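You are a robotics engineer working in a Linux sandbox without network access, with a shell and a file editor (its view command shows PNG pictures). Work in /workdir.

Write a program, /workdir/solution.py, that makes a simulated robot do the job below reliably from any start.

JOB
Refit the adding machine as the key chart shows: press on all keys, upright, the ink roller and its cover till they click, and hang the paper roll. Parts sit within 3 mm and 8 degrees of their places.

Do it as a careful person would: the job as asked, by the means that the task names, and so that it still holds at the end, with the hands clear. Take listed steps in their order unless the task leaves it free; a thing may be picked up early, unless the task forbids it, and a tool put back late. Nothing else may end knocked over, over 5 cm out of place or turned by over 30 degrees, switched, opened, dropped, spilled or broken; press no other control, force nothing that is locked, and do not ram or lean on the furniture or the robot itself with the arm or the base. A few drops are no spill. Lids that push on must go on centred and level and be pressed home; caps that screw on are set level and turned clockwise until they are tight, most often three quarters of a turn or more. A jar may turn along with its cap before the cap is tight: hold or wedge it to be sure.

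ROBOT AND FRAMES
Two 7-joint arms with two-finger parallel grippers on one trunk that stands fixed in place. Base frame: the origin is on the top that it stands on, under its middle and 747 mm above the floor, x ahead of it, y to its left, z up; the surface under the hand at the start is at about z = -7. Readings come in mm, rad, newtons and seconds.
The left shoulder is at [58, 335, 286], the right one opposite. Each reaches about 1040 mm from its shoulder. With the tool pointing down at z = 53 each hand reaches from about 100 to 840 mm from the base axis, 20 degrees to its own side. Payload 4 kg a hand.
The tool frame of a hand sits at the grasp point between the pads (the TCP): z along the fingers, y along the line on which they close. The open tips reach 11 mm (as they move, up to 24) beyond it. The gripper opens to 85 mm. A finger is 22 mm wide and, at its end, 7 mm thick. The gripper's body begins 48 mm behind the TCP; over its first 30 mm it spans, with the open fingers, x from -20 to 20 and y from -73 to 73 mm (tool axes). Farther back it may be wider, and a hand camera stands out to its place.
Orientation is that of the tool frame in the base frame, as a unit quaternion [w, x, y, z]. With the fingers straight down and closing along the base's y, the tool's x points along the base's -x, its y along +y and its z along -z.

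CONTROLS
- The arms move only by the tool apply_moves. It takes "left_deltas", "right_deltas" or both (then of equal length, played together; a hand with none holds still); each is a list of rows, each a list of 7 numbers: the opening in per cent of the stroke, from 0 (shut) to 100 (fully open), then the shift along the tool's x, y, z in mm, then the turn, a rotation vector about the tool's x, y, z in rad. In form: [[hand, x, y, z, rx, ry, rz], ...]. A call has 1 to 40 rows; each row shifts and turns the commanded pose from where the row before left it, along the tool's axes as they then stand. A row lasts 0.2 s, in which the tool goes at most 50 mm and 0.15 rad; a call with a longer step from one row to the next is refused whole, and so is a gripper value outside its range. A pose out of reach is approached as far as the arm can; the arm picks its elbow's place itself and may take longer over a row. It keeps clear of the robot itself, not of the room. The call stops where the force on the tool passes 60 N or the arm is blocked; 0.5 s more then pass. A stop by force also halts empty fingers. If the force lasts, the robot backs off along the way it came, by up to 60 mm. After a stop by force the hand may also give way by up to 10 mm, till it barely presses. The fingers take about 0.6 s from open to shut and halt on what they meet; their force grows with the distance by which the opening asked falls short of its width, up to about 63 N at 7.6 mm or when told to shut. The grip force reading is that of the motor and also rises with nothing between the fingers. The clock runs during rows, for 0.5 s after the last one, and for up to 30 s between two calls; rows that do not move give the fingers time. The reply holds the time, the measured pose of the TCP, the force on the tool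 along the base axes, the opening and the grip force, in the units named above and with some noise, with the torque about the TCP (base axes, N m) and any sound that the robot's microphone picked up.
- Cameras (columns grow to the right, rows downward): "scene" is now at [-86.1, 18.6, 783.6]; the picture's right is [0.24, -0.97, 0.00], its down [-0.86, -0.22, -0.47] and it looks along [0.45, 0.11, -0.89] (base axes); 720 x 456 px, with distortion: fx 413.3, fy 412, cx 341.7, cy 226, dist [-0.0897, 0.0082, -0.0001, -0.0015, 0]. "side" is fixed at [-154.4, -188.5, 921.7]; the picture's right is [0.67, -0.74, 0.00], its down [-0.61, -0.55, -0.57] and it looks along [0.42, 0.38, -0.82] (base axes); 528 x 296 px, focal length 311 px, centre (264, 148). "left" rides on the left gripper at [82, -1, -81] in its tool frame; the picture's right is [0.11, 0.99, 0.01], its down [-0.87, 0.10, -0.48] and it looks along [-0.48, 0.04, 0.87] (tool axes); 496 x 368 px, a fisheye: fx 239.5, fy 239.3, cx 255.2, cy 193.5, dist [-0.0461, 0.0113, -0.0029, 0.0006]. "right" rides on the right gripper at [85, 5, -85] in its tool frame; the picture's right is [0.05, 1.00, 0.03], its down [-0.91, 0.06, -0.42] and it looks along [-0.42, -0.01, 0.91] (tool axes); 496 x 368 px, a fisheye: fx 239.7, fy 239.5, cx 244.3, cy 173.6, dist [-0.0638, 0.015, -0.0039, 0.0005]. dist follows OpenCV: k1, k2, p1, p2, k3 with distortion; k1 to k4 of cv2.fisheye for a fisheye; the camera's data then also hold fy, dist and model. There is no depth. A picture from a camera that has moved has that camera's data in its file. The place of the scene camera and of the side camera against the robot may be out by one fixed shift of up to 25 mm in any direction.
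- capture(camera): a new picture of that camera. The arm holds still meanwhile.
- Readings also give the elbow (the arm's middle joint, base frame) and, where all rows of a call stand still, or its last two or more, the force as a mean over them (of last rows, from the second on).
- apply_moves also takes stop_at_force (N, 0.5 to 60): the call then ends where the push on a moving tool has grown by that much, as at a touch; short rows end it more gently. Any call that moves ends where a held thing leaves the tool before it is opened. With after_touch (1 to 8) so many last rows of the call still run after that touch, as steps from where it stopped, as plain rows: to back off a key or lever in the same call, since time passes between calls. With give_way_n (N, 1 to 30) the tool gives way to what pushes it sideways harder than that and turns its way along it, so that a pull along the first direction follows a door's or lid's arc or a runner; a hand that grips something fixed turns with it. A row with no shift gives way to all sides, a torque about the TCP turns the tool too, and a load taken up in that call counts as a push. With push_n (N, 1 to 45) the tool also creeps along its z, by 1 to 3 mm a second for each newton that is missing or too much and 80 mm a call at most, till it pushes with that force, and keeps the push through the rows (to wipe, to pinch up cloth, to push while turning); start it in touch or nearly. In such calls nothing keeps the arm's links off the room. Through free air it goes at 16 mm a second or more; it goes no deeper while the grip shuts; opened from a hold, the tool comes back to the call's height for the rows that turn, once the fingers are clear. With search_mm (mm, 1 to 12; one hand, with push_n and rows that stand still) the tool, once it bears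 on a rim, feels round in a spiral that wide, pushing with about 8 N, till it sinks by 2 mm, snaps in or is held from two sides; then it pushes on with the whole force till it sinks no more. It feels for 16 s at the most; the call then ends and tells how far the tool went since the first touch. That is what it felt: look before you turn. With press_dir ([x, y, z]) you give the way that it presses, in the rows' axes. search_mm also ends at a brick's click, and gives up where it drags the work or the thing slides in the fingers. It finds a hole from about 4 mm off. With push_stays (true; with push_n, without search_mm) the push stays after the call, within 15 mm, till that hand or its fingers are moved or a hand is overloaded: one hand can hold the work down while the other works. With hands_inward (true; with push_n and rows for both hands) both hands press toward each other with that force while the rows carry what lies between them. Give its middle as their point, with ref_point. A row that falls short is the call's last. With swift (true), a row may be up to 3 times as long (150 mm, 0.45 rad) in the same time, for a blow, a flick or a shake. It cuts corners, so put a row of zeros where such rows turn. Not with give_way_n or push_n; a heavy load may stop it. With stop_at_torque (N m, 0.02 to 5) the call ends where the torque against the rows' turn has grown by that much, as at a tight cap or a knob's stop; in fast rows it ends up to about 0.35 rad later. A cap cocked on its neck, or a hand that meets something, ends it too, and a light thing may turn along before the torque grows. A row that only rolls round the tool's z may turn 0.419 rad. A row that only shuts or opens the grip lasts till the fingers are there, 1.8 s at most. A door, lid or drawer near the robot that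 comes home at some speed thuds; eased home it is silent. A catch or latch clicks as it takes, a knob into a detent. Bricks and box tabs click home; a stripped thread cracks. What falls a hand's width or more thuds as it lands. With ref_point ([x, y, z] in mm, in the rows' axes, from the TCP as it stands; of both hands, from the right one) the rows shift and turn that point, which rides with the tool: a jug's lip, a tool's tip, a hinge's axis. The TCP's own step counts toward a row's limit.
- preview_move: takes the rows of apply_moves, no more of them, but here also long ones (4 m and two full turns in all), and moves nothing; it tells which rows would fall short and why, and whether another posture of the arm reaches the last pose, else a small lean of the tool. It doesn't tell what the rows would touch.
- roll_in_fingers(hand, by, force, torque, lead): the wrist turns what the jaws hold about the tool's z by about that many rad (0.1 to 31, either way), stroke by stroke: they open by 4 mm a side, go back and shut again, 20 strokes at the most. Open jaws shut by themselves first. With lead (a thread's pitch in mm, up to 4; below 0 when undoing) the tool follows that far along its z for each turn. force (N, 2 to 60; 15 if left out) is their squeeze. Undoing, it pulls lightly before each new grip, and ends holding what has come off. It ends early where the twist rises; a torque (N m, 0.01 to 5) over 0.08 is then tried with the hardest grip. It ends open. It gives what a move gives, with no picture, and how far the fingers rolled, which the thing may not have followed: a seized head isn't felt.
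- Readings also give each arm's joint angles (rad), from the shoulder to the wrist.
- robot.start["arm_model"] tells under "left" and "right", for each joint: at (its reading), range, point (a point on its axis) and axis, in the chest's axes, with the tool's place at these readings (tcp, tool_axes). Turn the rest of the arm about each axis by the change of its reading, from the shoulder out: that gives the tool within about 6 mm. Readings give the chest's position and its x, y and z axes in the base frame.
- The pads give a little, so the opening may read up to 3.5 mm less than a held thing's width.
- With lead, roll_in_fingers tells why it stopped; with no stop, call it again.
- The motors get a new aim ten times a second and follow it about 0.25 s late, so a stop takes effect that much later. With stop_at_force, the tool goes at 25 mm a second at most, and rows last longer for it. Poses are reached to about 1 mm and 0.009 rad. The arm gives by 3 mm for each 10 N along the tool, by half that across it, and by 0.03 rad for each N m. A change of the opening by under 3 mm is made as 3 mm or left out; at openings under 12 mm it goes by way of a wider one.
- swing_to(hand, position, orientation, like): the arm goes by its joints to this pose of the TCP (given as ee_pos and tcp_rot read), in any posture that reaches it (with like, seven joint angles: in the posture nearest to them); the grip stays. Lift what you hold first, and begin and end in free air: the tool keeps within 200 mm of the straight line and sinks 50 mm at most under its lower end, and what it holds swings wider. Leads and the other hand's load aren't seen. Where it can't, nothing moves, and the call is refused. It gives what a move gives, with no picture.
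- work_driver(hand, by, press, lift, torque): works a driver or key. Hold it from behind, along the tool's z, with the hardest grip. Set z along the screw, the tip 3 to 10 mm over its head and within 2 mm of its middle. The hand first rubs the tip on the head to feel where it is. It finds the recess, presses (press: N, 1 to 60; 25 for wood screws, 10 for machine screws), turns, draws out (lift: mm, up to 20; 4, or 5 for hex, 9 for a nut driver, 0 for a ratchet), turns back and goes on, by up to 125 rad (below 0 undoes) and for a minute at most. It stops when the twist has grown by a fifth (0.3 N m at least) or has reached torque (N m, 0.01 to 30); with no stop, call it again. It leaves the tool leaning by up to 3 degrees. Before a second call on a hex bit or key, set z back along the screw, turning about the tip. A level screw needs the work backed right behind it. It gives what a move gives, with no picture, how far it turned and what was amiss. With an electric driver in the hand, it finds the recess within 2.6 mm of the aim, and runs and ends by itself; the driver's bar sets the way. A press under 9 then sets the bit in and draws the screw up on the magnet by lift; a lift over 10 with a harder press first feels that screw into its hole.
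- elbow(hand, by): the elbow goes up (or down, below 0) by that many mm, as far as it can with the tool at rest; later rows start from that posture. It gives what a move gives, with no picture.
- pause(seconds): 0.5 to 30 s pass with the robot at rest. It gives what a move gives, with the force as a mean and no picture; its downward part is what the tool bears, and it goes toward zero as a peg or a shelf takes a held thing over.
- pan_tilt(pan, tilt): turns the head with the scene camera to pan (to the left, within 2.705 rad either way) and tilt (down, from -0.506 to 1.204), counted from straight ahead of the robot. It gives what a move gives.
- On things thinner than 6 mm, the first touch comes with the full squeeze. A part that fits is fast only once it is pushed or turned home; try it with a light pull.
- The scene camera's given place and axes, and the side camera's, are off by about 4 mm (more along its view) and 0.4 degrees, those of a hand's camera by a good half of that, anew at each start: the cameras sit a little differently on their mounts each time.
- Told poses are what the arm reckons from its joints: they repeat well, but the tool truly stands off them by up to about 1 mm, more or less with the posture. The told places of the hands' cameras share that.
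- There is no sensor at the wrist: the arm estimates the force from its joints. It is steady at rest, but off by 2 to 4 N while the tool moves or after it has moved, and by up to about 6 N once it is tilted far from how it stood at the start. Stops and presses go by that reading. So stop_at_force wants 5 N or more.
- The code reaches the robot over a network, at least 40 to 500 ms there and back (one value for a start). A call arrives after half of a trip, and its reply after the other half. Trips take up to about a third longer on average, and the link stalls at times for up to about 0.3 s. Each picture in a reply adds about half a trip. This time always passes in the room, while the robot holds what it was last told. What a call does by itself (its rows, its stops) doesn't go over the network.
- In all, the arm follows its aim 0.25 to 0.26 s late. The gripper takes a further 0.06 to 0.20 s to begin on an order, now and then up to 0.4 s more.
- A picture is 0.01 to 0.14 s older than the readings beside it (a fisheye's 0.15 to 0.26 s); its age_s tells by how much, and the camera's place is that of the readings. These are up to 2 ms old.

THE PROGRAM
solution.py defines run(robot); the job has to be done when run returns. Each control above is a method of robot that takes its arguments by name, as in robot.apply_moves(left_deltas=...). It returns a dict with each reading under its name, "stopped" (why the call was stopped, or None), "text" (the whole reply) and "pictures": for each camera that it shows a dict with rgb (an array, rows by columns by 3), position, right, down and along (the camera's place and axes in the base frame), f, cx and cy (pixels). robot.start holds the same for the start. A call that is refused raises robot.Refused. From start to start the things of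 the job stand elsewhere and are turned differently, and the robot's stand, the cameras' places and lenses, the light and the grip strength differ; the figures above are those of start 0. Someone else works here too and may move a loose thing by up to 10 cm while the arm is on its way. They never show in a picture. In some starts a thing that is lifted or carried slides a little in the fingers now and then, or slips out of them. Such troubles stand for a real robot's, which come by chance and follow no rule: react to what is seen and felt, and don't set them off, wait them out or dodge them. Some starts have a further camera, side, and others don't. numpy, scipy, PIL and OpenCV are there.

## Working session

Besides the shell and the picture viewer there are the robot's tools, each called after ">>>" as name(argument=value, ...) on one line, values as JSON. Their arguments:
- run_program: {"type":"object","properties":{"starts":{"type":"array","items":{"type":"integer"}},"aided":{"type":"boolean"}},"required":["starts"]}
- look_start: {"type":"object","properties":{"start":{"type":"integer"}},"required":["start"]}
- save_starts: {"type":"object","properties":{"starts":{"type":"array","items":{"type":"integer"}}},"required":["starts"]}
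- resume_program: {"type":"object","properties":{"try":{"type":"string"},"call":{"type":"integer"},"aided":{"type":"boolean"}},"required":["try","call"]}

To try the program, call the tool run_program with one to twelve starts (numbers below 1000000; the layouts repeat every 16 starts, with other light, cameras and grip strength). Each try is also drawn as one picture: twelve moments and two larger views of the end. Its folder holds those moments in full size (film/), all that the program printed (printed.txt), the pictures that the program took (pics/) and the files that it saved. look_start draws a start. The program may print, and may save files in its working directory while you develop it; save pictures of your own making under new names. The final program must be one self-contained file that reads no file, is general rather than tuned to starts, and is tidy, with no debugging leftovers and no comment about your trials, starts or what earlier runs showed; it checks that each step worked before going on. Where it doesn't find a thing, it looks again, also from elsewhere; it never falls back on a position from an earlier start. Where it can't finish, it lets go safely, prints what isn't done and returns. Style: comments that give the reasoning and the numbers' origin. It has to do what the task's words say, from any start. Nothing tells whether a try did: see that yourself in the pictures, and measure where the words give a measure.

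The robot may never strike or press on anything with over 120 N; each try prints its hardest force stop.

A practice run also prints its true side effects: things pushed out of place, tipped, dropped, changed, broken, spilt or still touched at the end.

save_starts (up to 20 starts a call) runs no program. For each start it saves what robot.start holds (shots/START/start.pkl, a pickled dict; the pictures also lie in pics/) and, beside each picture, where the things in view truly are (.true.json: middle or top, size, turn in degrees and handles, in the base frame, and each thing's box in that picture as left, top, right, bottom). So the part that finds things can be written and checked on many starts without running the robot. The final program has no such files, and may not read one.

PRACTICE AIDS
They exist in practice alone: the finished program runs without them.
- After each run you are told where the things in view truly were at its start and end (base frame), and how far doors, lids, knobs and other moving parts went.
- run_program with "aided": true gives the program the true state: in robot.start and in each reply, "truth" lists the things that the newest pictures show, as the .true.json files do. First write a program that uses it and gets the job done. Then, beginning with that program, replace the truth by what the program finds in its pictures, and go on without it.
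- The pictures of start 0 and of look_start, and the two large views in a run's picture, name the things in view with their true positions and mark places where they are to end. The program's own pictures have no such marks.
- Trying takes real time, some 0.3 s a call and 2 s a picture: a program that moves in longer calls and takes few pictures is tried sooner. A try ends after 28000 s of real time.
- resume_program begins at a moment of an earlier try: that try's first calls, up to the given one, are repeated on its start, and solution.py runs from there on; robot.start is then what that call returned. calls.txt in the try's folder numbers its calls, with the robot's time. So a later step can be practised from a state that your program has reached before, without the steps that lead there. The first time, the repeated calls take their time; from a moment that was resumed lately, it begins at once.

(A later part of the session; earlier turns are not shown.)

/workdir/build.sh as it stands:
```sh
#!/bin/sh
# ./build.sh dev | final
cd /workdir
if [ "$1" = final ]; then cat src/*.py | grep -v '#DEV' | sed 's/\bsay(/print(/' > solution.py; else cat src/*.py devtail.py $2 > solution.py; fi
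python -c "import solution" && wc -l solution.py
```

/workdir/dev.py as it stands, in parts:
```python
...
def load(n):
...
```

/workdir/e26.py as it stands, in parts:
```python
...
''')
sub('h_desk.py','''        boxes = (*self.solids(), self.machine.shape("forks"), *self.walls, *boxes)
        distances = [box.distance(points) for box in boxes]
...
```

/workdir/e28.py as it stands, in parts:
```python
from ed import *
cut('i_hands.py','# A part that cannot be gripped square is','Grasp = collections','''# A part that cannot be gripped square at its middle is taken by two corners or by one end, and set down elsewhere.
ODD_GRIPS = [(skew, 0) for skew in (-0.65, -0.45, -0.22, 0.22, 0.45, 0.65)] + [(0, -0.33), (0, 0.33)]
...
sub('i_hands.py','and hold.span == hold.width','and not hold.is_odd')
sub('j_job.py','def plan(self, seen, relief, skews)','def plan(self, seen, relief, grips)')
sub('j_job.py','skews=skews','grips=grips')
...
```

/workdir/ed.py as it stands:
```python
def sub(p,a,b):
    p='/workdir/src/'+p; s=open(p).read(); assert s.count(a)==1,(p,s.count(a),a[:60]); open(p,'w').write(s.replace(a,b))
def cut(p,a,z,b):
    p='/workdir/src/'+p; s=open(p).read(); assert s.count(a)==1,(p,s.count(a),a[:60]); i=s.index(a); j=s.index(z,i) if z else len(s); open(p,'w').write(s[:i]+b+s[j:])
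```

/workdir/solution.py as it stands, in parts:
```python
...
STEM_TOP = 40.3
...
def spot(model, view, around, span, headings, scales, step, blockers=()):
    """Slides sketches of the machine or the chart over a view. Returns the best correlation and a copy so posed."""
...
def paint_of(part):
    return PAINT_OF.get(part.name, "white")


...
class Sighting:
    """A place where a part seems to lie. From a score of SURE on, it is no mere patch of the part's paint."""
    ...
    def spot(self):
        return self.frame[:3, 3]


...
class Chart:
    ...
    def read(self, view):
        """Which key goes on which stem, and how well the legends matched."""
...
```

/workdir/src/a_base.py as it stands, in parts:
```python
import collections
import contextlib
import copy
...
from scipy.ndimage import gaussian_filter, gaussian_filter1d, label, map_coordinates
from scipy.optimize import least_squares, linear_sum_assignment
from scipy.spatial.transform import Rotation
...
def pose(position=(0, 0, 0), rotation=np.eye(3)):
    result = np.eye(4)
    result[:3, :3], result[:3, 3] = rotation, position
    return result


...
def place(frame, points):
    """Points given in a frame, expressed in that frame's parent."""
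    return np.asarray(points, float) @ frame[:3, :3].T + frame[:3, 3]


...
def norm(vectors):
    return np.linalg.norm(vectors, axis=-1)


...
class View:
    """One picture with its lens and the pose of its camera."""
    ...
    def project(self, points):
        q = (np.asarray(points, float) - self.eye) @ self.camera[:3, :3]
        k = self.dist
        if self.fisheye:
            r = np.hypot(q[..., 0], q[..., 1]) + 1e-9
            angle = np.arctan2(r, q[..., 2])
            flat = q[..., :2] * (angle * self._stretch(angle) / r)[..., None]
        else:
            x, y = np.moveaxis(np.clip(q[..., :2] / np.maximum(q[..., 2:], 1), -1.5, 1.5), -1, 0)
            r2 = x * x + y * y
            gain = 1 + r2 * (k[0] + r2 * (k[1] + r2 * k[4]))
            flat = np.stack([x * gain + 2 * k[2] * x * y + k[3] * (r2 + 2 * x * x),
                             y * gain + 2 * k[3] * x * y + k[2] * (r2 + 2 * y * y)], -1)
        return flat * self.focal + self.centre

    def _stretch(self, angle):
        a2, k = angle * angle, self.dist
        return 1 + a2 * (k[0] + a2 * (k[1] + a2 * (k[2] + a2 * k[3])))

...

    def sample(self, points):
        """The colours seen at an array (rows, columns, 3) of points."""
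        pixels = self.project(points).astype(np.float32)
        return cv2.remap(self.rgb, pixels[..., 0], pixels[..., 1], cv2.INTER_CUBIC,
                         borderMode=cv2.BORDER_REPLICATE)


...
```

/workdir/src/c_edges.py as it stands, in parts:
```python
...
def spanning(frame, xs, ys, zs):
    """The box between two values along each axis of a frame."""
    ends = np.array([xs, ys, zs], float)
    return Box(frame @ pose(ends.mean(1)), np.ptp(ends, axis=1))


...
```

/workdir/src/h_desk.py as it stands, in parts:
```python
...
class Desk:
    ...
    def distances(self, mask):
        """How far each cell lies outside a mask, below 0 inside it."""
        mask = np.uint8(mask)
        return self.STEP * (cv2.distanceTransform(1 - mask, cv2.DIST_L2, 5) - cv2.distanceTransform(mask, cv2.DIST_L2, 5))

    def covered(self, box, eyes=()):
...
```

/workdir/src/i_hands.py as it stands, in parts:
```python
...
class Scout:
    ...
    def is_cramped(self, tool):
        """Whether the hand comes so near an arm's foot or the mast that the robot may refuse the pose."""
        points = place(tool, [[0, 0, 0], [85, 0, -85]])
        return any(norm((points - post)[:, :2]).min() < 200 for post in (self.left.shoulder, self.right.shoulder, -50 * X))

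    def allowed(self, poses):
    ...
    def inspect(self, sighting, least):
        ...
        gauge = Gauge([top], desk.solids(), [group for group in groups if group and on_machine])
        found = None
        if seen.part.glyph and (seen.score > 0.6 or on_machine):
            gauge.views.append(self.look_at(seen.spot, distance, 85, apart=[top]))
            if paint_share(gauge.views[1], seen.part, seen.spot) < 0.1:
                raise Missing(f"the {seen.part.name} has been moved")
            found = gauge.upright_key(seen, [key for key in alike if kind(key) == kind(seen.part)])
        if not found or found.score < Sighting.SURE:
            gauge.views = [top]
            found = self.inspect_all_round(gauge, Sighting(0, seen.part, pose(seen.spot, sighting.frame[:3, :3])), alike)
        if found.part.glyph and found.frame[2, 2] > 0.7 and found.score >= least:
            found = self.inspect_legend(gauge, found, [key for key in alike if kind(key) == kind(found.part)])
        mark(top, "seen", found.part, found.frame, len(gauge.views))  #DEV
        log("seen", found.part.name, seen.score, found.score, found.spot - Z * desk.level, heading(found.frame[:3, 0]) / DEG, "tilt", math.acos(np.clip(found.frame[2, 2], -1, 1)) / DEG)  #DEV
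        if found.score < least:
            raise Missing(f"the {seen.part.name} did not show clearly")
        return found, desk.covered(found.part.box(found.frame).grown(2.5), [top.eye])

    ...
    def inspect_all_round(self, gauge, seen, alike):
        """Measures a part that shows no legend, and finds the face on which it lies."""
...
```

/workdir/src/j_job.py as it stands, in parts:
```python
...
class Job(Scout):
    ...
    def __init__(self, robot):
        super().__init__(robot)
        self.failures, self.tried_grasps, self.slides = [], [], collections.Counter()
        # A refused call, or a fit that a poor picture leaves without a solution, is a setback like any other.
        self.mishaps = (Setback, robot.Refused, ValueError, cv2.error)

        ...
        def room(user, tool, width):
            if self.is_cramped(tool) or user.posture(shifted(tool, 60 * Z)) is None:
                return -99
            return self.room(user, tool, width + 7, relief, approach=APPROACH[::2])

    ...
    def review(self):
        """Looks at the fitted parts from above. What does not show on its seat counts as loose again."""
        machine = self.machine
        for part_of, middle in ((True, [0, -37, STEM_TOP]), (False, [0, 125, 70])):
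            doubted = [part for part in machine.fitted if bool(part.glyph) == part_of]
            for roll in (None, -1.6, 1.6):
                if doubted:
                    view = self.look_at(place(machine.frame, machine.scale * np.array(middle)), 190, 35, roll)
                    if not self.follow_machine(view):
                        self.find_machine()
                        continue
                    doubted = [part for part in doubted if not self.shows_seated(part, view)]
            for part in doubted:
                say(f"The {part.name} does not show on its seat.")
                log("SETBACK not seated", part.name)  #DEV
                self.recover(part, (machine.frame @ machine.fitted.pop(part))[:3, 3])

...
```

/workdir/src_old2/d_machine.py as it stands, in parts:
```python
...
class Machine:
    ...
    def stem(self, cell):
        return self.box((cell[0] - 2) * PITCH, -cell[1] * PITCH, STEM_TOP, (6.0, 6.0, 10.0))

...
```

```bash
cd /workdir && cat > e29.py <<'EOF'
from ed import *
sub('a_base.py','import collections\n','''"""Refits an adding machine as its key chart shows: the keys, the ink roller, its cover and the paper roll.

1. The head's camera finds the machine and reads from the chart which key goes on which stem.
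2. Each hand's camera is calibrated on its own fingers and on the machine, and maps its half of the desk.
3. Each part is measured from close by, and gripped where the hand has room. If it lies on its side, or
   cannot be held the way that its seat needs, it is set down on a clear spot and gripped anew.
4. It is brought over its seat by sight, lowered by touch, and pressed with the shut fingertips till it clicks.
5. The fitted parts are looked over. Whatever has slipped, been moved or is not seated is sought and fitted again.
"""
import collections
''')
sub('j_job.py','(Setback, robot.Refused, ValueError, cv2.error)','(Setback, robot.Refused, ValueError, LookupError, ArithmeticError, cv2.error)')
sub('j_job.py','''        for part_of, middle in ((True, [0, -37, STEM_TOP]), (False, [0, 125, 70])):
            doubted = [part for part in machine.fitted if bool(part.glyph) == part_of]''','''        for of_keys, middle in ((True, [0, -37, STEM_TOP]), (False, [0, 125, 70])):
            doubted = [part for part in machine.fitted if bool(part.glyph) == of_keys]''')
EOF
python e29.py; ./build.sh final; cat > unused.py <<'EOF'
import ast,re,collections
src=open('solution.py').read(); T=ast.parse(src)
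names=collections.Counter(re.findall(r'[A-Za-z_][A-Za-z_0-9]*',src))
for n in ast.walk(T):
    if isinstance(n,(ast.FunctionDef,ast.ClassDef)) and names[n.name]<2: print('unused def',n.name)
    if isinstance(n,ast.alias) and names[(n.asname or n.name).split('.')[-1]]<2: print('unused import',n.name)
    if isinstance(n,ast.FunctionDef):
        st={x.id for x in ast.walk(n) if isinstance(x,ast.Name) and isinstance(x.ctx,ast.Store)}|{a.arg for a in n.args.args}
        ld={x.id for x in ast.walk(n) if isinstance(x,ast.Name) and isinstance(x.ctx,ast.Load)}
        for v in st-ld-{'_','self','cls'}: print('unused local',n.name,v)
for n in T.body:
    if isinstance(n,ast.Assign):
        for x in ast.walk(n.targets[0]):
            if isinstance(x,ast.Name) and names[x.id]<2: print('unused const',x.id)
st={x.attr for x in ast.walk(T) if isinstance(x,ast.Attribute) and isinstance(x.ctx,ast.Store)}
ld={x.attr for x in ast.walk(T) if isinstance(x,ast.Attribute) and isinstance(x.ctx,ast.Load)}
print('attrs never read',st-ld)
import builtins
allst={x.id for x in ast.walk(T) if isinstance(x,ast.Name) and isinstance(x.ctx,ast.Store)}|{a.arg for x in ast.walk(T) if isinstance(x,ast.arguments) for a in x.args+[y for y in (x.vararg,x.kwarg) if y]}|{x.name for x in ast.walk(T) if isinstance(x,(ast.FunctionDef,ast.ClassDef,ast.ExceptHandler))}|{(x.asname or x.name) for x in ast.walk(T) if isinstance(x,ast.alias)}
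print('undefined',{x.id for x in ast.walk(T) if isinstance(x,ast.Name)}-allst-set(dir(builtins)))
for i,l in enumerate(src.split('\n')):
    if len(l)>120: print(i+1,len(l),l.strip()[:150])
EOF
python unused.py
```

```text
2441 solution.py
unused import least_squares
unused def rays
attrs never read set()
undefined set()
480 121 slope = -gaussian_filter1d(np.einsum("ijk,ik->ij", colour, colours), 1.5, order=1, axis=1, mode="nearest") / step
920 122 scores = np.sum(steps / (steps + 0.3), 1) / max(seen.sum(), 8)      # a strong edge counts little more than a fair one
1446 122 self.robot += [Box(shifted(foot, 140 * Z), (92, 92, 420), 46), spanning(foot, (-50, 50), (-50, 50), (-20, 0))]
1506 122 return self.STEP * (cv2.distanceTransform(1 - mask, cv2.DIST_L2, 5) - cv2.distanceTransform(mask, cv2.DIST_L2, 5))
1710 123 return any(norm((points - post)[:, :2]).min() < 200 for post in (self.left.shoulder, self.right.shoulder, -50 * X))
1857 121 new = [seen for seen in found if all(norm(seen.spot - old.spot) > 12 or paint_of(old.part) != paint_of(seen.part)
1866 121 for bearing, radius in ((-1.0, 300), (-0.45, 370), (0.05, 380), (0.4, 390), (0.7, 220), (1.2, 110), (-0.4, 140)):
1899 121 found = self.inspect_all_round(gauge, Sighting(0, seen.part, pose(seen.spot, sighting.frame[:3, :3])), alike)
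2115 123 slides = np.array(list(itertools.product(np.arange(-8, 9) * 0.75, np.arange(-2, 9) * 0.75, np.arange(-3, 4) / 10)))
2285 121 """Takes the part at a sighting to its seat or, if it is not due or cannot be held for that, to a better spot."""
```

```bash
cd /workdir && cat > e30.py <<'EOF'
from ed import *
sub('a_base.py','import least_squares, linear_sum_assignment','import linear_sum_assignment')
cut('a_base.py','    def _stretch(self','    def sample(self','')
sub('a_base.py','''            flat = q[..., :2] * (angle * self._stretch(angle) / r)[..., None]
''','''            flat = q[..., :2] * (angle * np.polyval([*k[3::-1], 1], angle ** 2) / r)[..., None]
''')
sub('c_edges.py','''        slope = -gaussian_filter1d(np.einsum("ijk,ik->ij", colour, colours), 1.5, order=1, axis=1, mode="nearest") / step
''','''        profile = np.einsum("ijk,ik->ij", colour, colours)
        slope = -gaussian_filter1d(profile, 1.5, order=1, axis=1, mode="nearest") / step
''')
sub('e_fit.py','''    scores = np.sum(steps / (steps + 0.3), 1) / max(seen.sum(), 8)      # a strong edge counts little more than a fair one
''','''    # A strong edge counts for little more than a fair one.
    scores = np.sum(steps / (steps + 0.3), 1) / max(seen.sum(), 8)
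''')
sub('h_desk.py','''(92, 92, 420), 46), spanning(''','''(92, 92, 420), 46),
                           spanning(''')
sub('h_desk.py','''        mask = np.uint8(mask)
        return self.STEP * (cv2.distanceTransform(1 - mask, cv2.DIST_L2, 5) - cv2.distanceTransform(mask, cv2.DIST_L2, 5))
''','''        outside, inside = (cv2.distanceTransform(np.uint8(mask == value), cv2.DIST_L2, 5) for value in (0, 1))
        return self.STEP * (outside - inside)
''')
sub('i_hands.py','''        points = place(tool, [[0, 0, 0], [85, 0, -85]])
        return any(norm((points - post)[:, :2]).min() < 200 for post in (self.left.shoulder, self.right.shoulder, -50 * X))
''','''        points, posts = place(tool, [[0, 0, 0], [85, 0, -85]]), (self.left.shoulder, self.right.shoulder, -50 * X)
        return any(norm((points - post)[:, :2]).min() < 200 for post in posts)
''')
sub('i_hands.py','''        new = [seen for seen in found if all(norm(seen.spot - old.spot) > 12 or paint_of(old.part) != paint_of(seen.part)
                                             for old in self.sightings)]
''','''        new = [seen for seen in found if not any(
            norm(seen.spot - old.spot) <= 12 and paint_of(old.part) == paint_of(seen.part) for old in self.sightings)]
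''')
sub('i_hands.py','''        for bearing, radius in ((-1.0, 300), (-0.45, 370), (0.05, 380), (0.4, 390), (0.7, 220), (1.2, 110), (-0.4, 140)):
''','''        for bearing, radius in ((-1.0, 300), (-0.45, 370), (0.05, 380), (0.4, 390),
                                (0.7, 220), (1.2, 110), (-0.4, 140)):
''')
sub('i_hands.py','''            gauge.views = [top]
            found = self.inspect_all_round(gauge, Sighting(0, seen.part, pose(seen.spot, sighting.frame[:3, :3])), alike)
''','''            gauge.views, expected = [top], pose(seen.spot, sighting.frame[:3, :3])
            found = self.inspect_all_round(gauge, Sighting(0, seen.part, expected), alike)
''')
sub('j_job.py','''        slides = np.array(list(itertools.product(np.arange(-8, 9) * 0.75, np.arange(-2, 9) * 0.75, np.arange(-3, 4) / 10)))
''','''        slides = np.array(list(itertools.product(range(-8, 9), range(-2, 9), range(-3, 4)))) * [0.75, 0.75, 0.1]
''')
sub('j_job.py','"""Takes the part at a sighting to its seat or, if it is not due or cannot be held for that, to a better spot."""','"""Takes a sighted part to its seat or, if it is not due or cannot be held for that, to a better spot."""')
EOF
python e30.py; ./build.sh final; python unused.py; grep -n "distances(" src/*.py | cut -c1-140; python - <<'EOF'
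import pickle,numpy as np,importlib.util,glob,sys
import solution as S
src=''.join(open(f).read() for f in sorted(glob.glob('src_bak019/a_*.py'))); O={}; exec(src,O)
st=pickle.load(open(sorted(glob.glob('shots/*/start.pkl'))[0],'rb'))
for c in('left','scene'):
    p=st['pictures'][c]; P=np.random.rand(50,3)*[300,400,10]+[200,200,0]
    print(np.abs(S.View(p).project(P)-O['View'](p).project(P)).max())
EOF
grep -n -i -E "trial|start [0-9]|run [0-9]|debug|log\(\"|truth|earlier run" solution.py | head
```

```text
2429 solution.py
attrs never read set()
undefined set()
src/h_desk.py:79:        huge = self.distances(self.distances(self.cells == self.BARE) > 55) < 55 + 4
src/h_desk.py:98:    def distances(self, mask):
src/h_desk.py:112:        ring = ~cells & (self.distances(cells) < 10)
src/h_desk.py:129:        return [(25, self.distances(small)), (60, self.distances(large))]
src/h_desk.py:152:        return self.grid[::8, ::8].reshape(-1, 3) + Z * self.level, self.distances(things)[::8, ::8].ravel()
0.0
0.0
```

```bash
cd /workdir && cp solution.py final_v1.py && cp -r src src_bak023
```

```text
(no output)
```

>>> run_program(starts=[200,201,202,203,204,205,206,207,208,209,210,211])

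```text
start 200: the program ran to its end; ended at 2182 s after 1435 calls; force stops 0; side effects: none; picture: runs/023_start200/film.png
truly, at the start (base frame, mm): adding machine middle [332.0, 45.0, 41.0], turned -112.0 degrees; paper roll middle [362.0, -332.0, 31.0], turned 77.0 degrees; seven keycap middle [172.0, -281.0, 14.0], turned 157.0 degrees; eight keycap middle [165.0, -358.0, 14.0], turned 14.0 degrees; nine keycap middle [383.0, 342.0, 14.0], turned -139.0 degrees; divide keycap middle [185.0, 223.0, 6.0], turned 43.0 degrees; clear keycap middle [235.0, 404.0, 6.0], turned 87.0 degrees; four keycap middle [421.0, 201.0, 14.0], turned -81.0 degrees; five keycap middle [342.0, 372.0, 14.0], turned -30.0 degrees; six keycap middle [371.0, 245.0, 14.0], turned 59.0 degrees; times keycap middle [265.0, 290.0, 6.0], turned 50.0 degrees; minus keycap middle [327.0, 328.0, 14.0], turned -144.0 degrees; one keycap middle [194.0, 269.0, 6.0], turned 135.0 degrees; two keycap middle [125.0, -246.0, 6.0], turned -137.0 degrees; three keycap middle [446.0, 351.0, 14.0], turned -52.0 degrees; plus keycap middle [488.0, 246.0, 14.0], turned -138.0 degrees
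truly, at the end (base frame, mm): adding machine middle [332.0, 45.0, 41.0], turned -112.0 degrees; paper roll middle [452.0, -1.0, 72.0], turned -112.0 degrees; seven keycap middle [314.0, 110.0, 40.0], turned -112.0 degrees; eight keycap middle [304.0, 85.0, 40.0], turned -112.0 degrees; nine keycap middle [294.0, 60.0, 40.0], turned -112.0 degrees; divide keycap middle [284.0, 36.0, 40.0], turned -112.0 degrees; clear keycap middle [275.0, 11.0, 40.0], turned -112.0 degrees; four keycap middle [289.0, 120.0, 40.0], turned -113.0 degrees; five keycap middle [279.0, 95.0, 40.0], turned -112.0 degrees; six keycap middle [270.0, 70.0, 40.0], turned -112.0 degrees; times keycap middle [260.0, 46.0, 40.0], turned -112.0 degrees; minus keycap middle [250.0, 21.0, 40.0], turned -112.0 degrees; one keycap middle [265.0, 129.0, 40.0], turned -112.0 degrees; two keycap middle [255.0, 105.0, 40.0], turned -112.0 degrees; three keycap middle [245.0, 80.0, 40.0], turned -112.0 degrees; plus keycap middle [223.0, 60.0, 40.0], turned -112.0 degrees
Setback: the times has been moved.
Setback: stopped in row 7 (right hand): the held thing left the tool; the commanded pose is now the measured one.
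Setback: the paper roll slid in the fingers.
All parts are fitted.

start 201: the program ran to its end; ended at 1921 s after 1216 calls; force stops 0; side effects: none; picture: runs/023_start201/film.png
truly, at the start (base frame, mm): adding machine middle [261.0, 178.0, 33.0], turned -17.0 degrees; paper roll middle [428.0, -104.0, 24.0], turned 90.0 degrees; seven keycap middle [349.0, 459.0, 7.0], turned -18.0 degrees; eight keycap middle [309.0, 472.0, 7.0], turned 63.0 degrees; nine keycap middle [252.0, 467.0, 7.0], turned 175.0 degrees; divide keycap middle [199.0, 387.0, 0.0], turned -144.0 degrees; clear keycap middle [137.0, 400.0, 0.0], turned 16.0 degrees; four keycap middle [123.0, 520.0, 0.0], turned 104.0 degrees; five keycap middle [178.0, -182.0, 0.0], turned -135.0 degrees; six keycap middle [279.0, 389.0, 7.0], turned -57.0 degrees; times keycap middle [176.0, 493.0, 0.0], turned -178.0 degrees; minus keycap middle [180.0, -138.0, 0.0], turned -36.0 degrees; one keycap middle [134.0, 360.0, 0.0], turned 26.0 degrees; two keycap middle [223.0, -172.0, 3.0], turned 107.0 degrees; three keycap middle [429.0, 372.0, 7.0], turned 106.0 degrees; plus keycap middle [326.0, -61.0, 8.0], turned -149.0 degrees
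truly, at the end (base frame, mm): adding machine middle [261.0, 178.0, 33.0], turned -17.0 degrees; paper roll middle [295.0, 295.0, 62.0], turned -17.0 degrees; seven keycap middle [202.0, 156.0, 32.0], turned -17.0 degrees; eight keycap middle [226.0, 149.0, 32.0], turned -17.0 degrees; nine keycap middle [250.0, 142.0, 32.0], turned -17.0 degrees; divide keycap middle [274.0, 134.0, 32.0], turned -17.0 degrees; clear keycap middle [298.0, 127.0, 32.0], turned -17.0 degrees; four keycap middle [195.0, 132.0, 32.0], turned -17.0 degrees; five keycap middle [219.0, 125.0, 32.0], turned -17.0 degrees; six keycap middle [243.0, 118.0, 32.0], turned -17.0 degrees; times keycap middle [267.0, 111.0, 32.0], turned -17.0 degrees; minus keycap middle [291.0, 103.0, 32.0], turned -18.0 degrees; one keycap middle [188.0, 108.0, 32.0], turned -16.0 degrees; two keycap middle [212.0, 101.0, 32.0], turned -17.0 degrees; three keycap middle [236.0, 94.0, 32.0], turned -16.0 degrees; plus keycap middle [256.0, 75.0, 32.0], turned -17.0 degrees
Setback: the point is not where it was seen.
Setback: there is no room yet to grip the 1.
Setback: the 9 is not where it was seen.
All parts are fitted.

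start 202: the program ran to its end; ended at 2161 s after 1165 calls; force stops 0; side effects: none; picture: runs/023_start202/film.png
truly, at the start (base frame, mm): adding machine middle [429.0, 154.0, 33.0], turned -180.0 degrees; paper roll middle [454.0, -126.0, 24.0], turned 85.0 degrees; seven keycap middle [396.0, 365.0, 9.0], turned -179.0 degrees; eight keycap middle [200.0, 539.0, 1.0], turned -41.0 degrees; nine keycap middle [247.0, 473.0, 9.0], turned 90.0 degrees; divide keycap middle [159.0, 330.0, 1.0], turned 165.0 degrees; clear keycap middle [188.0, 489.0, 1.0], turned 122.0 degrees; four keycap middle [407.0, 433.0, 9.0], turned 164.0 degrees; five keycap middle [289.0, -225.0, 9.0], turned 154.0 degrees; six keycap middle [256.0, 370.0, 9.0], turned 4.0 degrees; times keycap middle [191.0, 396.0, 1.0], turned 112.0 degrees; minus keycap middle [315.0, 433.0, 9.0], turned 10.0 degrees; one keycap middle [321.0, -155.0, 9.0], turned 102.0 degrees; two keycap middle [192.0, -163.0, 1.0], turned 109.0 degrees; three keycap middle [289.0, 513.0, 9.0], turned 78.0 degrees; plus keycap middle [330.0, -59.0, 9.0], turned -27.0 degrees
truly, at the end (base frame, mm): adding machine middle [429.0, 154.0, 33.0], turned -180.0 degrees; paper roll middle [431.0, 39.0, 60.0], turned 0.0 degrees; seven keycap middle [476.0, 191.0, 31.0], turned -180.0 degrees; eight keycap middle [453.0, 191.0, 31.0], turned -179.0 degrees; nine keycap middle [429.0, 191.0, 31.0], turned -180.0 degrees; divide keycap middle [405.0, 191.0, 31.0], turned -179.0 degrees; clear keycap middle [381.0, 191.0, 31.0], turned -180.0 degrees; four keycap middle [476.0, 215.0, 31.0], turned -180.0 degrees; five keycap middle [452.0, 215.0, 31.0], turned -179.0 degrees; six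 keycap middle [429.0, 215.0, 31.0], turned -179.0 degrees; times keycap middle [405.0, 215.0, 31.0], turned 180.0 degrees; minus keycap middle [381.0, 214.0, 31.0], turned -180.0 degrees; one keycap middle [476.0, 239.0, 31.0], turned -179.0 degrees; two keycap middle [452.0, 239.0, 31.0], turned -180.0 degrees; three keycap middle [428.0, 238.0, 31.0], turned -180.0 degrees; plus keycap middle [405.0, 250.0, 31.0], turned -178.0 degrees
Setback: stopped in row 3 (left hand): the held thing left the tool; the commanded pose is now the measured one.
Setback: stopped in row 1 (right hand): the held thing left the tool; the commanded pose is now the measured one.
All parts are fitted.

start 203: the program ran to its end; ended at 2768 s after 1839 calls; force stops 0; side effects: none; picture: runs/023_start203/film.png
truly, at the start (base frame, mm): adding machine middle [339.0, 136.0, 33.0], turned -80.0 degrees; paper roll middle [409.0, -180.0, 24.0], turned 92.0 degrees; seven keycap middle [254.0, 478.0, 7.0], turned -2.0 degrees; eight keycap middle [275.0, -188.0, 7.0], turned -172.0 degrees; nine keycap middle [331.0, 360.0, 7.0], turned -42.0 degrees; divide keycap middle [154.0, 386.0, -1.0], turned 124.0 degrees; clear keycap middle [198.0, 433.0, -1.0], turned -67.0 degrees; four keycap middle [105.0, 428.0, -1.0], turned 83.0 degrees; five keycap middle [178.0, -243.0, -1.0], turned 123.0 degrees; six keycap middle [199.0, 473.0, -1.0], turned -97.0 degrees; times keycap middle [140.0, 295.0, -1.0], turned -58.0 degrees; minus keycap middle [172.0, -172.0, -1.0], turned 98.0 degrees; one keycap middle [184.0, 325.0, -1.0], turned -90.0 degrees; two keycap middle [292.0, 289.0, 7.0], turned 152.0 degrees; three keycap middle [421.0, 443.0, 7.0],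 turned -76.0 degrees; plus keycap middle [222.0, -149.0, 7.0], turned 71.0 degrees
truly, at the end (base frame, mm): adding machine middle [339.0, 136.0, 33.0], turned -80.0 degrees; paper roll middle [461.0, 156.0, 63.0], turned -80.0 degrees; seven keycap middle [291.0, 179.0, 32.0], turned -80.0 degrees; eight keycap middle [296.0, 154.0, 32.0], turned -79.0 degrees; nine keycap middle [300.0, 129.0, 32.0], turned -80.0 degrees; divide keycap middle [305.0, 104.0, 32.0], turned -80.0 degrees; clear keycap middle [309.0, 79.0, 32.0], turned -80.0 degrees; four keycap middle [266.0, 174.0, 32.0], turned -80.0 degrees; five keycap middle [271.0, 149.0, 32.0], turned -80.0 degrees; six keycap middle [275.0, 124.0, 32.0], turned -80.0 degrees; times keycap middle [280.0, 99.0, 32.0], turned -80.0 degrees; minus keycap middle [284.0, 74.0, 32.0], turned -80.0 degrees; one keycap middle [241.0, 170.0, 32.0], turned -80.0 degrees; two keycap middle [246.0, 145.0, 32.0], turned -80.0 degrees; three keycap middle [250.0, 120.0, 32.0], turned -80.0 degrees; plus keycap middle [242.0, 93.0, 32.0], turned -80.0 degrees
Setback: stopped in row 6 (left hand): the held thing left the tool; the commanded pose is now the measured one.
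Setback: there is no room yet to grip the 7.
Setback: the left hand met something on its way.
Setback: there is no room yet to grip the 0.
Setback: the times did not go onto its seat.
Setback: the left hand met something on its way.
Setback: the left hand met something on its way.
Setback: the minus has been moved.
Setback: the 3 slipped out.
Setback: there is no room yet to grip the 2.
Setback: there is no room yet to grip the 6.
Setback: the point is not where it was seen.
Setback: the point is not where it was seen.
Setback: the point is not where it was seen.
One look was left out: the right hand finds no place to look from.
Setback: the cover slid in the fingers.
Setback: stopped in row 10 (right hand): the held thing left the tool; the commanded pose is now the measured one.
All parts are fitted.

start 204: the program ran to its end; ended at 2267 s after 1488 calls; force stops 0; side effects: none; picture: runs/023_start204/film.png
truly, at the start (base frame, mm): adding machine middle [300.0, 67.0, 30.0], turned 62.0 degrees; paper roll middle [352.0, -199.0, 22.0], turned 84.0 degrees; seven keycap middle [420.0, 455.0, 7.0], turned 161.0 degrees; eight keycap middle [279.0, 306.0, 7.0], turned 9.0 degrees; nine keycap middle [228.0, 358.0, 7.0], turned -143.0 degrees; divide keycap middle [137.0, 393.0, -1.0], turned -88.0 degrees; clear keycap middle [254.0, -157.0, 7.0], turned -68.0 degrees; four keycap middle [326.0, 422.0, 7.0], turned -100.0 degrees; five keycap middle [149.0, -188.0, -1.0], turned -31.0 degrees; six keycap middle [408.0, 318.0, 7.0], turned 15.0 degrees; times keycap middle [159.0, 482.0, -1.0], turned 47.0 degrees; minus keycap middle [224.0, 287.0, 7.0], turned 87.0 degrees; one keycap middle [205.0, 485.0, -1.0], turned 125.0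 degrees; two keycap middle [147.0, -243.0, -1.0], turned 84.0 degrees; three keycap middle [267.0, 379.0, 7.0], turned -145.0 degrees; plus keycap middle [262.0, -117.0, -1.0], turned 83.0 degrees
truly, at the end (base frame, mm): adding machine middle [300.0, 67.0, 30.0], turned 62.0 degrees; paper roll middle [200.0, 120.0, 57.0], turned 62.0 degrees; seven keycap middle [310.0, 9.0, 29.0], turned 62.0 degrees; eight keycap middle [321.0, 30.0, 29.0], turned 62.0 degrees; nine keycap middle [332.0, 50.0, 29.0], turned 64.0 degrees; divide keycap middle [343.0, 71.0, 29.0], turned 62.0 degrees; clear keycap middle [354.0, 91.0, 29.0], turned 65.0 degrees; four keycap middle [331.0, -2.0, 29.0], turned 64.0 degrees; five keycap middle [342.0, 19.0, 29.0], turned 62.0 degrees; six keycap middle [353.0, 39.0, 29.0], turned 62.0 degrees; times keycap middle [364.0, 60.0, 29.0], turned 62.0 degrees; minus keycap middle [374.0, 81.0, 29.0], turned 62.0 degrees; one keycap middle [352.0, -13.0, 29.0], turned 62.0 degrees; two keycap middle [363.0, 8.0, 29.0], turned 61.0 degrees; three keycap middle [373.0, 28.0, 29.0], turned 62.0 degrees; plus keycap middle [394.0, 44.0, 29.0], turned 62.0 degrees
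Setback: the 9 is not where it was seen.
Setback: the 7 is not where it was seen.
Setback: the point was not seen from two sides.
Setback: the point was not seen from two sides.
Setback: there is no room yet to grip the point.
Setback: there is no room yet to grip the ink roller.
All parts are fitted.

start 205: the program ran to its end; ended at 1848 s after 1222 calls; force stops 0; side effects: none; picture: runs/023_start205/film.png
truly, at the start (base frame, mm): adding machine middle [335.0, 70.0, 35.0], turned -95.0 degrees; paper roll middle [401.0, -254.0, 25.0], turned 84.0 degrees; seven keycap middle [356.0, 281.0, 9.0], turned -98.0 degrees; eight keycap middle [227.0, 400.0, 1.0], turned -147.0 degrees; nine keycap middle [245.0, 265.0, 7.0], turned -38.0 degrees; divide keycap middle [353.0, 224.0, 9.0], turned 3.0 degrees; clear keycap middle [471.0, 314.0, 9.0], turned -28.0 degrees; four keycap middle [321.0, 401.0, 9.0], turned -44.0 degrees; five keycap middle [288.0, -301.0, 9.0], turned 135.0 degrees; six keycap middle [307.0, 244.0, 9.0], turned -78.0 degrees; times keycap middle [241.0, 207.0, 5.0], turned -144.0 degrees; minus keycap middle [188.0, -305.0, 1.0], turned 91.0 degrees; one keycap middle [149.0, 231.0, 1.0], turned 105.0 degrees; two keycap middle [146.0, -323.0, 1.0], turned -35.0 degrees; three keycap middle [311.0, 288.0, 9.0], turned -70.0 degrees; plus keycap middle [212.0, -204.0, 9.0], turned -59.0 degrees
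truly, at the end (base frame, mm): adding machine middle [335.0, 70.0, 35.0], turned -95.0 degrees; paper roll middle [457.0, 61.0, 64.0], turned -95.0 degrees; seven keycap middle [301.0, 124.0, 33.0], turned -96.0 degrees; eight keycap middle [299.0, 99.0, 33.0], turned -95.0 degrees; nine keycap middle [297.0, 74.0, 33.0], turned -96.0 degrees; divide keycap middle [294.0, 49.0, 33.0], turned -95.0 degrees; clear keycap middle [292.0, 24.0, 33.0], turned -95.0 degrees; four keycap middle [276.0, 126.0, 33.0], turned -95.0 degrees; five keycap middle [274.0, 101.0, 33.0], turned -95.0 degrees; six keycap middle [272.0, 76.0, 33.0], turned -95.0 degrees; times keycap middle [269.0, 51.0, 33.0], turned -95.0 degrees; minus keycap middle [267.0, 26.0, 33.0], turned -95.0 degrees; one keycap middle [251.0, 128.0, 33.0], turned -96.0 degrees; two keycap middle [249.0, 104.0, 33.0], turned -95.0 degrees; three keycap middle [247.0, 79.0, 33.0], turned -95.0 degrees; plus keycap middle [232.0, 55.0, 33.0], turned -95.0 degrees
Setback: there is no room yet to grip the minus.
Setback: there is no room yet to grip the 2.
Setback: there is no room yet to grip the 2.
All parts are fitted.

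start 206: the program ran to its end; ended at 2310 s after 1370 calls; force stops 0; side effects: none; picture: runs/023_start206/film.png
truly, at the start (base frame, mm): adding machine middle [334.0, 55.0, 35.0], turned -100.0 degrees; paper roll middle [371.0, -257.0, 26.0], turned 90.0 degrees; seven keycap middle [320.0, 318.0, 11.0], turned -92.0 degrees; eight keycap middle [172.0, 267.0, 3.0], turned 156.0 degrees; nine keycap middle [290.0, 200.0, 11.0], turned -16.0 degrees; divide keycap middle [250.0, 316.0, 11.0], turned -41.0 degrees; clear keycap middle [271.0, 267.0, 11.0], turned 125.0 degrees; four keycap middle [293.0, 386.0, 11.0], turned -103.0 degrees; five keycap middle [150.0, -366.0, 3.0], turned 169.0 degrees; six keycap middle [414.0, 310.0, 11.0], turned -155.0 degrees; times keycap middle [156.0, 348.0, 3.0], turned -176.0 degrees; minus keycap middle [161.0, -260.0, 3.0], turned -12.0 degrees; one keycap middle [361.0, 291.0, 11.0], turned 143.0 degrees; two keycap middle [244.0, 380.0, 11.0], turned 51.0 degrees; three keycap middle [263.0, -321.0, 11.0], turned -25.0 degrees; plus keycap middle [221.0, -216.0, 11.0], turned -87.0 degrees
truly, at the end (base frame, mm): adding machine middle [249.0, 85.0, 35.0], turned -99.0 degrees; paper roll middle [367.0, 65.0, 64.0], turned -99.0 degrees; seven keycap middle [220.0, 139.0, 34.0], turned -100.0 degrees; eight keycap middle [216.0, 115.0, 34.0], turned -97.0 degrees; nine keycap middle [212.0, 91.0, 34.0], turned -100.0 degrees; divide keycap middle [208.0, 66.0, 34.0], turned -99.0 degrees; clear keycap middle [204.0, 42.0, 34.0], turned -100.0 degrees; four keycap middle [196.0, 143.0, 34.0], turned -99.0 degrees; five keycap middle [192.0, 118.0, 34.0], turned -100.0 degrees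; six keycap middle [188.0, 94.0, 34.0], turned -99.0 degrees; times keycap middle [184.0, 70.0, 34.0], turned -97.0 degrees; minus keycap middle [180.0, 46.0, 34.0], turned -100.0 degrees; one keycap middle [172.0, 146.0, 34.0], turned -99.0 degrees; two keycap middle [168.0, 122.0, 34.0], turned -99.0 degrees; three keycap middle [164.0, 98.0, 34.0], turned -99.0 degrees; plus keycap middle [148.0, 76.0, 34.0], turned -99.0 degrees
Setback: the machine was not seen clearly from three places.
Setback: the 8 has been moved.
Setback: the 8 has been moved.
Setback: there is no room yet to grip the 5.
Setback: the 5 has been moved.
All parts are fitted.

start 207: the program ran to its end; ended at 1853 s after 1103 calls; force stops 0; side effects: none; picture: runs/023_start207/film.png
truly, at the start (base frame, mm): adding machine middle [356.0, 70.0, 36.0], turned -98.0 degrees; paper roll middle [427.0, -243.0, 26.0], turned 86.0 degrees; seven keycap middle [241.0, -275.0, 10.0], turned -79.0 degrees; eight keycap middle [267.0, 381.0, 1.0], turned -28.0 degrees; nine keycap middle [485.0, 200.0, 9.0], turned -27.0 degrees; divide keycap middle [170.0, 251.0, 1.0], turned 172.0 degrees; clear keycap middle [387.0, 373.0, 9.0], turned -80.0 degrees; four keycap middle [506.0, 373.0, 9.0], turned -24.0 degrees; five keycap middle [332.0, 218.0, 9.0], turned 69.0 degrees; six keycap middle [193.0, 296.0, 1.0], turned -75.0 degrees; times keycap middle [350.0, 347.0, 9.0], turned 35.0 degrees; minus keycap middle [324.0, -267.0, 10.0], turned 8.0 degrees; one keycap middle [325.0, 390.0, 9.0], turned 72.0 degrees; two keycap middle [165.0, -352.0, 1.0], turned -113.0 degrees; three keycap middle [419.0, 400.0, 9.0], turned -150.0 degrees; plus keycap middle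 [273.0, -173.0, 10.0], turned -1.0 degrees
truly, at the end (base frame, mm): adding machine middle [302.0, 21.0, 36.0], turned -98.0 degrees; paper roll middle [427.0, 4.0, 66.0], turned -98.0 degrees; seven keycap middle [270.0, 78.0, 35.0], turned -99.0 degrees; eight keycap middle [266.0, 53.0, 35.0], turned -98.0 degrees; nine keycap middle [262.0, 27.0, 35.0], turned -100.0 degrees; divide keycap middle [259.0, 1.0, 35.0], turned -98.0 degrees; clear keycap middle [255.0, -24.0, 35.0], turned -98.0 degrees; four keycap middle [244.0, 82.0, 35.0], turned -98.0 degrees; five keycap middle [240.0, 56.0, 35.0], turned -98.0 degrees; six keycap middle [237.0, 31.0, 35.0], turned -99.0 degrees; times keycap middle [233.0, 5.0, 35.0], turned -98.0 degrees; minus keycap middle [229.0, -21.0, 35.0], turned -99.0 degrees; one keycap middle [218.0, 86.0, 35.0], turned -99.0 degrees; two keycap middle [215.0, 60.0, 35.0], turned -98.0 degrees; three keycap middle [211.0, 34.0, 35.0], turned -97.0 degrees; plus keycap middle [194.0, 11.0, 35.0], turned -99.0 degrees
Setback: the machine was not seen clearly from three places.
All parts are fitted.

start 208: the program ran to its end; ended at 2142 s after 1225 calls; force stops 0; side effects: none; picture: runs/023_start208/film.png
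truly, at the start (base frame, mm): adding machine middle [323.0, 135.0, 34.0], turned -141.0 degrees; paper roll middle [419.0, -117.0, 24.0], turned 82.0 degrees; seven keycap middle [381.0, 437.0, 9.0], turned 175.0 degrees; eight keycap middle [166.0, 446.0, 0.0], turned -132.0 degrees; nine keycap middle [282.0, 348.0, 9.0], turned -67.0 degrees; divide keycap middle [295.0, 423.0, 9.0], turned -65.0 degrees; clear keycap middle [182.0, 372.0, 0.0], turned -63.0 degrees; four keycap middle [232.0, 440.0, 0.0], turned 97.0 degrees; five keycap middle [162.0, -116.0, 0.0], turned -4.0 degrees; six keycap middle [360.0, 379.0, 9.0], turned 167.0 degrees; times keycap middle [230.0, -216.0, 8.0], turned 133.0 degrees; minus keycap middle [356.0, 479.0, 9.0], turned -160.0 degrees; one keycap middle [228.0, 379.0, 0.0], turned -23.0 degrees; two keycap middle [148.0, -175.0, 0.0], turned 46.0 degrees; three keycap middle [470.0, 349.0, 9.0], turned -22.0 degrees; plus keycap middle [501.0, 497.0, 9.0], turned 141.0 degrees
truly, at the end (base frame, mm): adding machine middle [323.0, 135.0, 34.0], turned -141.0 degrees; paper roll middle [400.0, 40.0, 62.0], turned -141.0 degrees; seven keycap middle [337.0, 196.0, 32.0], turned -140.0 degrees; eight keycap middle [318.0, 180.0, 32.0], turned -141.0 degrees; nine keycap middle [298.0, 164.0, 32.0], turned -141.0 degrees; divide keycap middle [279.0, 149.0, 32.0], turned -141.0 degrees; clear keycap middle [260.0, 133.0, 32.0], turned -141.0 degrees; four keycap middle [321.0, 216.0, 32.0], turned -141.0 degrees; five keycap middle [302.0, 200.0, 32.0], turned -141.0 degrees; six keycap middle [283.0, 184.0, 32.0], turned -141.0 degrees; times keycap middle [263.0, 168.0, 32.0], turned -140.0 degrees; minus keycap middle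 [244.0, 152.0, 32.0], turned -139.0 degrees; one keycap middle [305.0, 235.0, 32.0], turned -141.0 degrees; two keycap middle [286.0, 219.0, 32.0], turned -140.0 degrees; three keycap middle [267.0, 203.0, 32.0], turned -141.0 degrees; plus keycap middle [239.0, 197.0, 32.0], turned -139.0 degrees
All parts are fitted.

start 209: the program ran to its end; ended at 1845 s after 1176 calls; force stops 0; side effects: none; picture: runs/023_start209/film.png
truly, at the start (base frame, mm): adding machine middle [389.0, 101.0, 33.0], turned 163.0 degrees; paper roll middle [395.0, -189.0, 24.0], turned 87.0 degrees; seven keycap middle [377.0, 429.0, 9.0], turned 48.0 degrees; eight keycap middle [427.0, 377.0, 9.0], turned 112.0 degrees; nine keycap middle [269.0, 357.0, 9.0], turned 107.0 degrees; divide keycap middle [181.0, 292.0, 1.0], turned -15.0 degrees; clear keycap middle [431.0, 423.0, 9.0], turned -5.0 degrees; four keycap middle [211.0, 481.0, 1.0], turned -117.0 degrees; five keycap middle [165.0, -138.0, 1.0], turned -145.0 degrees; six keycap middle [252.0, 336.0, 6.0], turned -146.0 degrees; times keycap middle [204.0, 438.0, 1.0], turned -26.0 degrees; minus keycap middle [167.0, -234.0, 1.0], turned 144.0 degrees; one keycap middle [315.0, 382.0, 9.0], turned 135.0 degrees; two keycap middle [146.0, -177.0, 1.0], turned -66.0 degrees; three keycap middle [317.0, 448.0, 9.0], turned 18.0 degrees; plus keycap middle [278.0, -120.0, 9.0], turned 162.0 degrees
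truly, at the end (base frame, mm): adding machine middle [389.0, 101.0, 33.0], turned 163.0 degrees; paper roll middle [355.0, -11.0, 61.0], turned 163.0 degrees; seven keycap middle [446.0, 122.0, 32.0], turned 164.0 degrees; eight keycap middle [423.0, 129.0, 32.0], turned 163.0 degrees; nine keycap middle [400.0, 136.0, 32.0], turned 163.0 degrees; divide keycap middle [377.0, 143.0, 32.0], turned 163.0 degrees; clear keycap middle [354.0, 150.0, 32.0], turned 163.0 degrees; four keycap middle [453.0, 145.0, 32.0], turned 163.0 degrees; five keycap middle [430.0, 152.0, 32.0], turned 165.0 degrees; six keycap middle [407.0, 159.0, 32.0], turned 163.0 degrees; times keycap middle [384.0, 166.0, 32.0], turned 163.0 degrees; minus keycap middle [361.0, 173.0, 32.0], turned 165.0 degrees; one keycap middle [460.0, 168.0, 32.0], turned 163.0 degrees; two keycap middle [437.0, 175.0, 32.0], turned 162.0 degrees; three keycap middle [414.0, 182.0, 32.0], turned 163.0 degrees; plus keycap middle [395.0, 201.0, 32.0], turned 163.0 degrees
All parts are fitted.

start 210: the program ran to its end; ended at 2569 s after 1394 calls; force stops 0; side effects: none; picture: runs/023_start210/film.png
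truly, at the start (base frame, mm): adding machine middle [365.0, 98.0, 31.0], turned -91.0 degrees; paper roll middle [434.0, -232.0, 22.0], turned 90.0 degrees; seven keycap middle [308.0, -343.0, 7.0], turned 11.0 degrees; eight keycap middle [463.0, 240.0, 8.0], turned 157.0 degrees; nine keycap middle [316.0, 348.0, 8.0], turned -172.0 degrees; divide keycap middle [156.0, 410.0, 0.0], turned 69.0 degrees; clear keycap middle [161.0, 269.0, 0.0], turned 102.0 degrees; four keycap middle [331.0, 307.0, 8.0], turned -146.0 degrees; five keycap middle [205.0, -193.0, 0.0], turned -162.0 degrees; six keycap middle [211.0, 279.0, 0.0], turned 46.0 degrees; times keycap middle [196.0, 338.0, 0.0], turned 33.0 degrees; minus keycap middle [174.0, -243.0, 0.0], turned -98.0 degrees; one keycap middle [152.0, 318.0, 0.0], turned -146.0 degrees; two keycap middle [281.0, 270.0, 8.0], turned -180.0 degrees; three keycap middle [258.0, 467.0, 6.0], turned 48.0 degrees; plus keycap middle [327.0, -203.0, 7.0], turned -177.0 degrees
truly, at the end (base frame, mm): adding machine middle [365.0, 99.0, 31.0], turned -91.0 degrees; paper roll middle [479.0, 97.0, 58.0], turned -91.0 degrees; seven keycap middle [330.0, 145.0, 30.0], turned -91.0 degrees; eight keycap middle [329.0, 122.0, 30.0], turned -91.0 degrees; nine keycap middle [329.0, 99.0, 30.0], turned -91.0 degrees; divide keycap middle [329.0, 76.0, 30.0], turned -91.0 degrees; clear keycap middle [329.0, 52.0, 30.0], turned -91.0 degrees; four keycap middle [306.0, 146.0, 30.0], turned -91.0 degrees; five keycap middle [306.0, 122.0, 30.0], turned -91.0 degrees; six keycap middle [306.0, 99.0, 30.0], turned -91.0 degrees; times keycap middle [306.0, 76.0, 30.0], turned -91.0 degrees; minus keycap middle [305.0, 53.0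, 30.0], turned -91.0 degrees; one keycap middle [283.0, 146.0, 30.0], turned -91.0 degrees; two keycap middle [283.0, 123.0, 30.0], turned -91.0 degrees; three keycap middle [283.0, 99.0, 30.0], turned -90.0 degrees; plus keycap middle [271.0, 76.0, 30.0], turned -91.0 degrees
One look was left out: the right hand finds no place to look from.
Setback: the 7 has been moved.
Setback: the right hand finds no place to look from.
Setback: the 1 is not where it was seen.
Setback: the right hand finds no place to look from.
Setback: the right hand finds no place to look from.
Setback: the right hand finds no place to look from.
Setback: the right hand finds no place to look from.
Setback: the right hand finds no place to look from.
All parts are fitted.

start 211: the program ran to its end; ended at 1860 s after 1235 calls; force stops 0; side effects: none; picture: runs/023_start211/film.png
truly, at the start (base frame, mm): adding machine middle [336.0, 84.0, 39.0], turned -117.0 degrees; paper roll middle [346.0, -245.0, 29.0], turned 77.0 degrees; seven keycap middle [358.0, 385.0, 12.0], turned 98.0 degrees; eight keycap middle [205.0, 403.0, 4.0], turned 95.0 degrees; nine keycap middle [223.0, 332.0, 4.0], turned -130.0 degrees; divide keycap middle [446.0, 223.0, 12.0], turned -177.0 degrees; clear keycap middle [250.0, 415.0, 4.0], turned -107.0 degrees; four keycap middle [305.0, 357.0, 12.0], turned -94.0 degrees; five keycap middle [127.0, -276.0, 10.0], turned 53.0 degrees; six keycap middle [190.0, 251.0, 4.0], turned -10.0 degrees; times keycap middle [296.0, 330.0, 12.0], turned 6.0 degrees; minus keycap middle [118.0, -229.0, 4.0], turned -102.0 degrees; one keycap middle [272.0, 261.0, 12.0], turned 151.0 degrees; two keycap middle [118.0, -188.0, 4.0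], turned -93.0 degrees; three keycap middle [514.0, 390.0, 12.0], turned -127.0 degrees; plus keycap middle [469.0, 357.0, 12.0], turned 164.0 degrees
truly, at the end (base frame, mm): adding machine middle [336.0, 84.0, 39.0], turned -117.0 degrees; paper roll middle [449.0, 26.0, 69.0], turned -117.0 degrees; seven keycap middle [324.0, 148.0, 37.0], turned -117.0 degrees; eight keycap middle [312.0, 125.0, 37.0], turned -116.0 degrees; nine keycap middle [300.0, 102.0, 37.0], turned -117.0 degrees; divide keycap middle [289.0, 79.0, 37.0], turned -117.0 degrees; clear keycap middle [277.0, 56.0, 37.0], turned -117.0 degrees; four keycap middle [301.0, 160.0, 37.0], turned -117.0 degrees; five keycap middle [289.0, 137.0, 37.0], turned -116.0 degrees; six keycap middle [277.0, 114.0, 37.0], turned -117.0 degrees; times keycap middle [266.0, 91.0, 37.0], turned -117.0 degrees; minus keycap middle [254.0, 67.0, 37.0], turned -117.0 degrees; one keycap middle [278.0, 172.0, 37.0], turned -118.0 degrees; two keycap middle [266.0, 149.0, 37.0], turned -117.0 degrees; three keycap middle [254.0, 125.0, 37.0], turned -117.0 degrees; plus keycap middle [231.0, 108.0, 37.0], turned -117.0 degrees
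All parts are fitted.
```

```bash
cd /workdir; ls runs/023_start200 runs/023_start200/film; ls runs/023_start200/pics | tail -6; cat runs/023_start200/pics/$(ls runs/023_start200/pics | grep json | tail -1); tail -5 runs/023_start200/calls.txt | cut -c1-250; grep -c snap runs/023_start200/calls.txt
```

```text
runs/023_start200:
calls.txt
film
film.png
pics
printed.txt
solution.py

runs/023_start200/film:
00_0s.png
01_44s.png
02_122s.png
03_199s.png
04_304s.png
05_575s.png
06_709s.png
07_970s.png
08_1197s.png
09_1473s.png
10_2007s.png
11_2182s.png
982_right.json
982_right.png
997_right.json
997_right.png
999_right.json
999_right.png
{"position": [217.5, -166.3, 181.6], "right": [0.8752, 0.4826, -0.0329], "down": [0.4631, -0.8162, 0.3454], "along": [0.1399, -0.3174, -0.9379], "f": 220.5, "cx": 254.2, "cy": 179.1, "fy": 220.4, "dist": [-0.0236, 0.0182, 0.0009, 0.0013], "model": "fisheye", "age_s": 0.196}1431 2174.9 s apply_moves
1432 2175.0 s capture
1433 2177.7 s apply_moves
1434 2179.9 s apply_moves
1435 2182.0 s apply_moves
0
```

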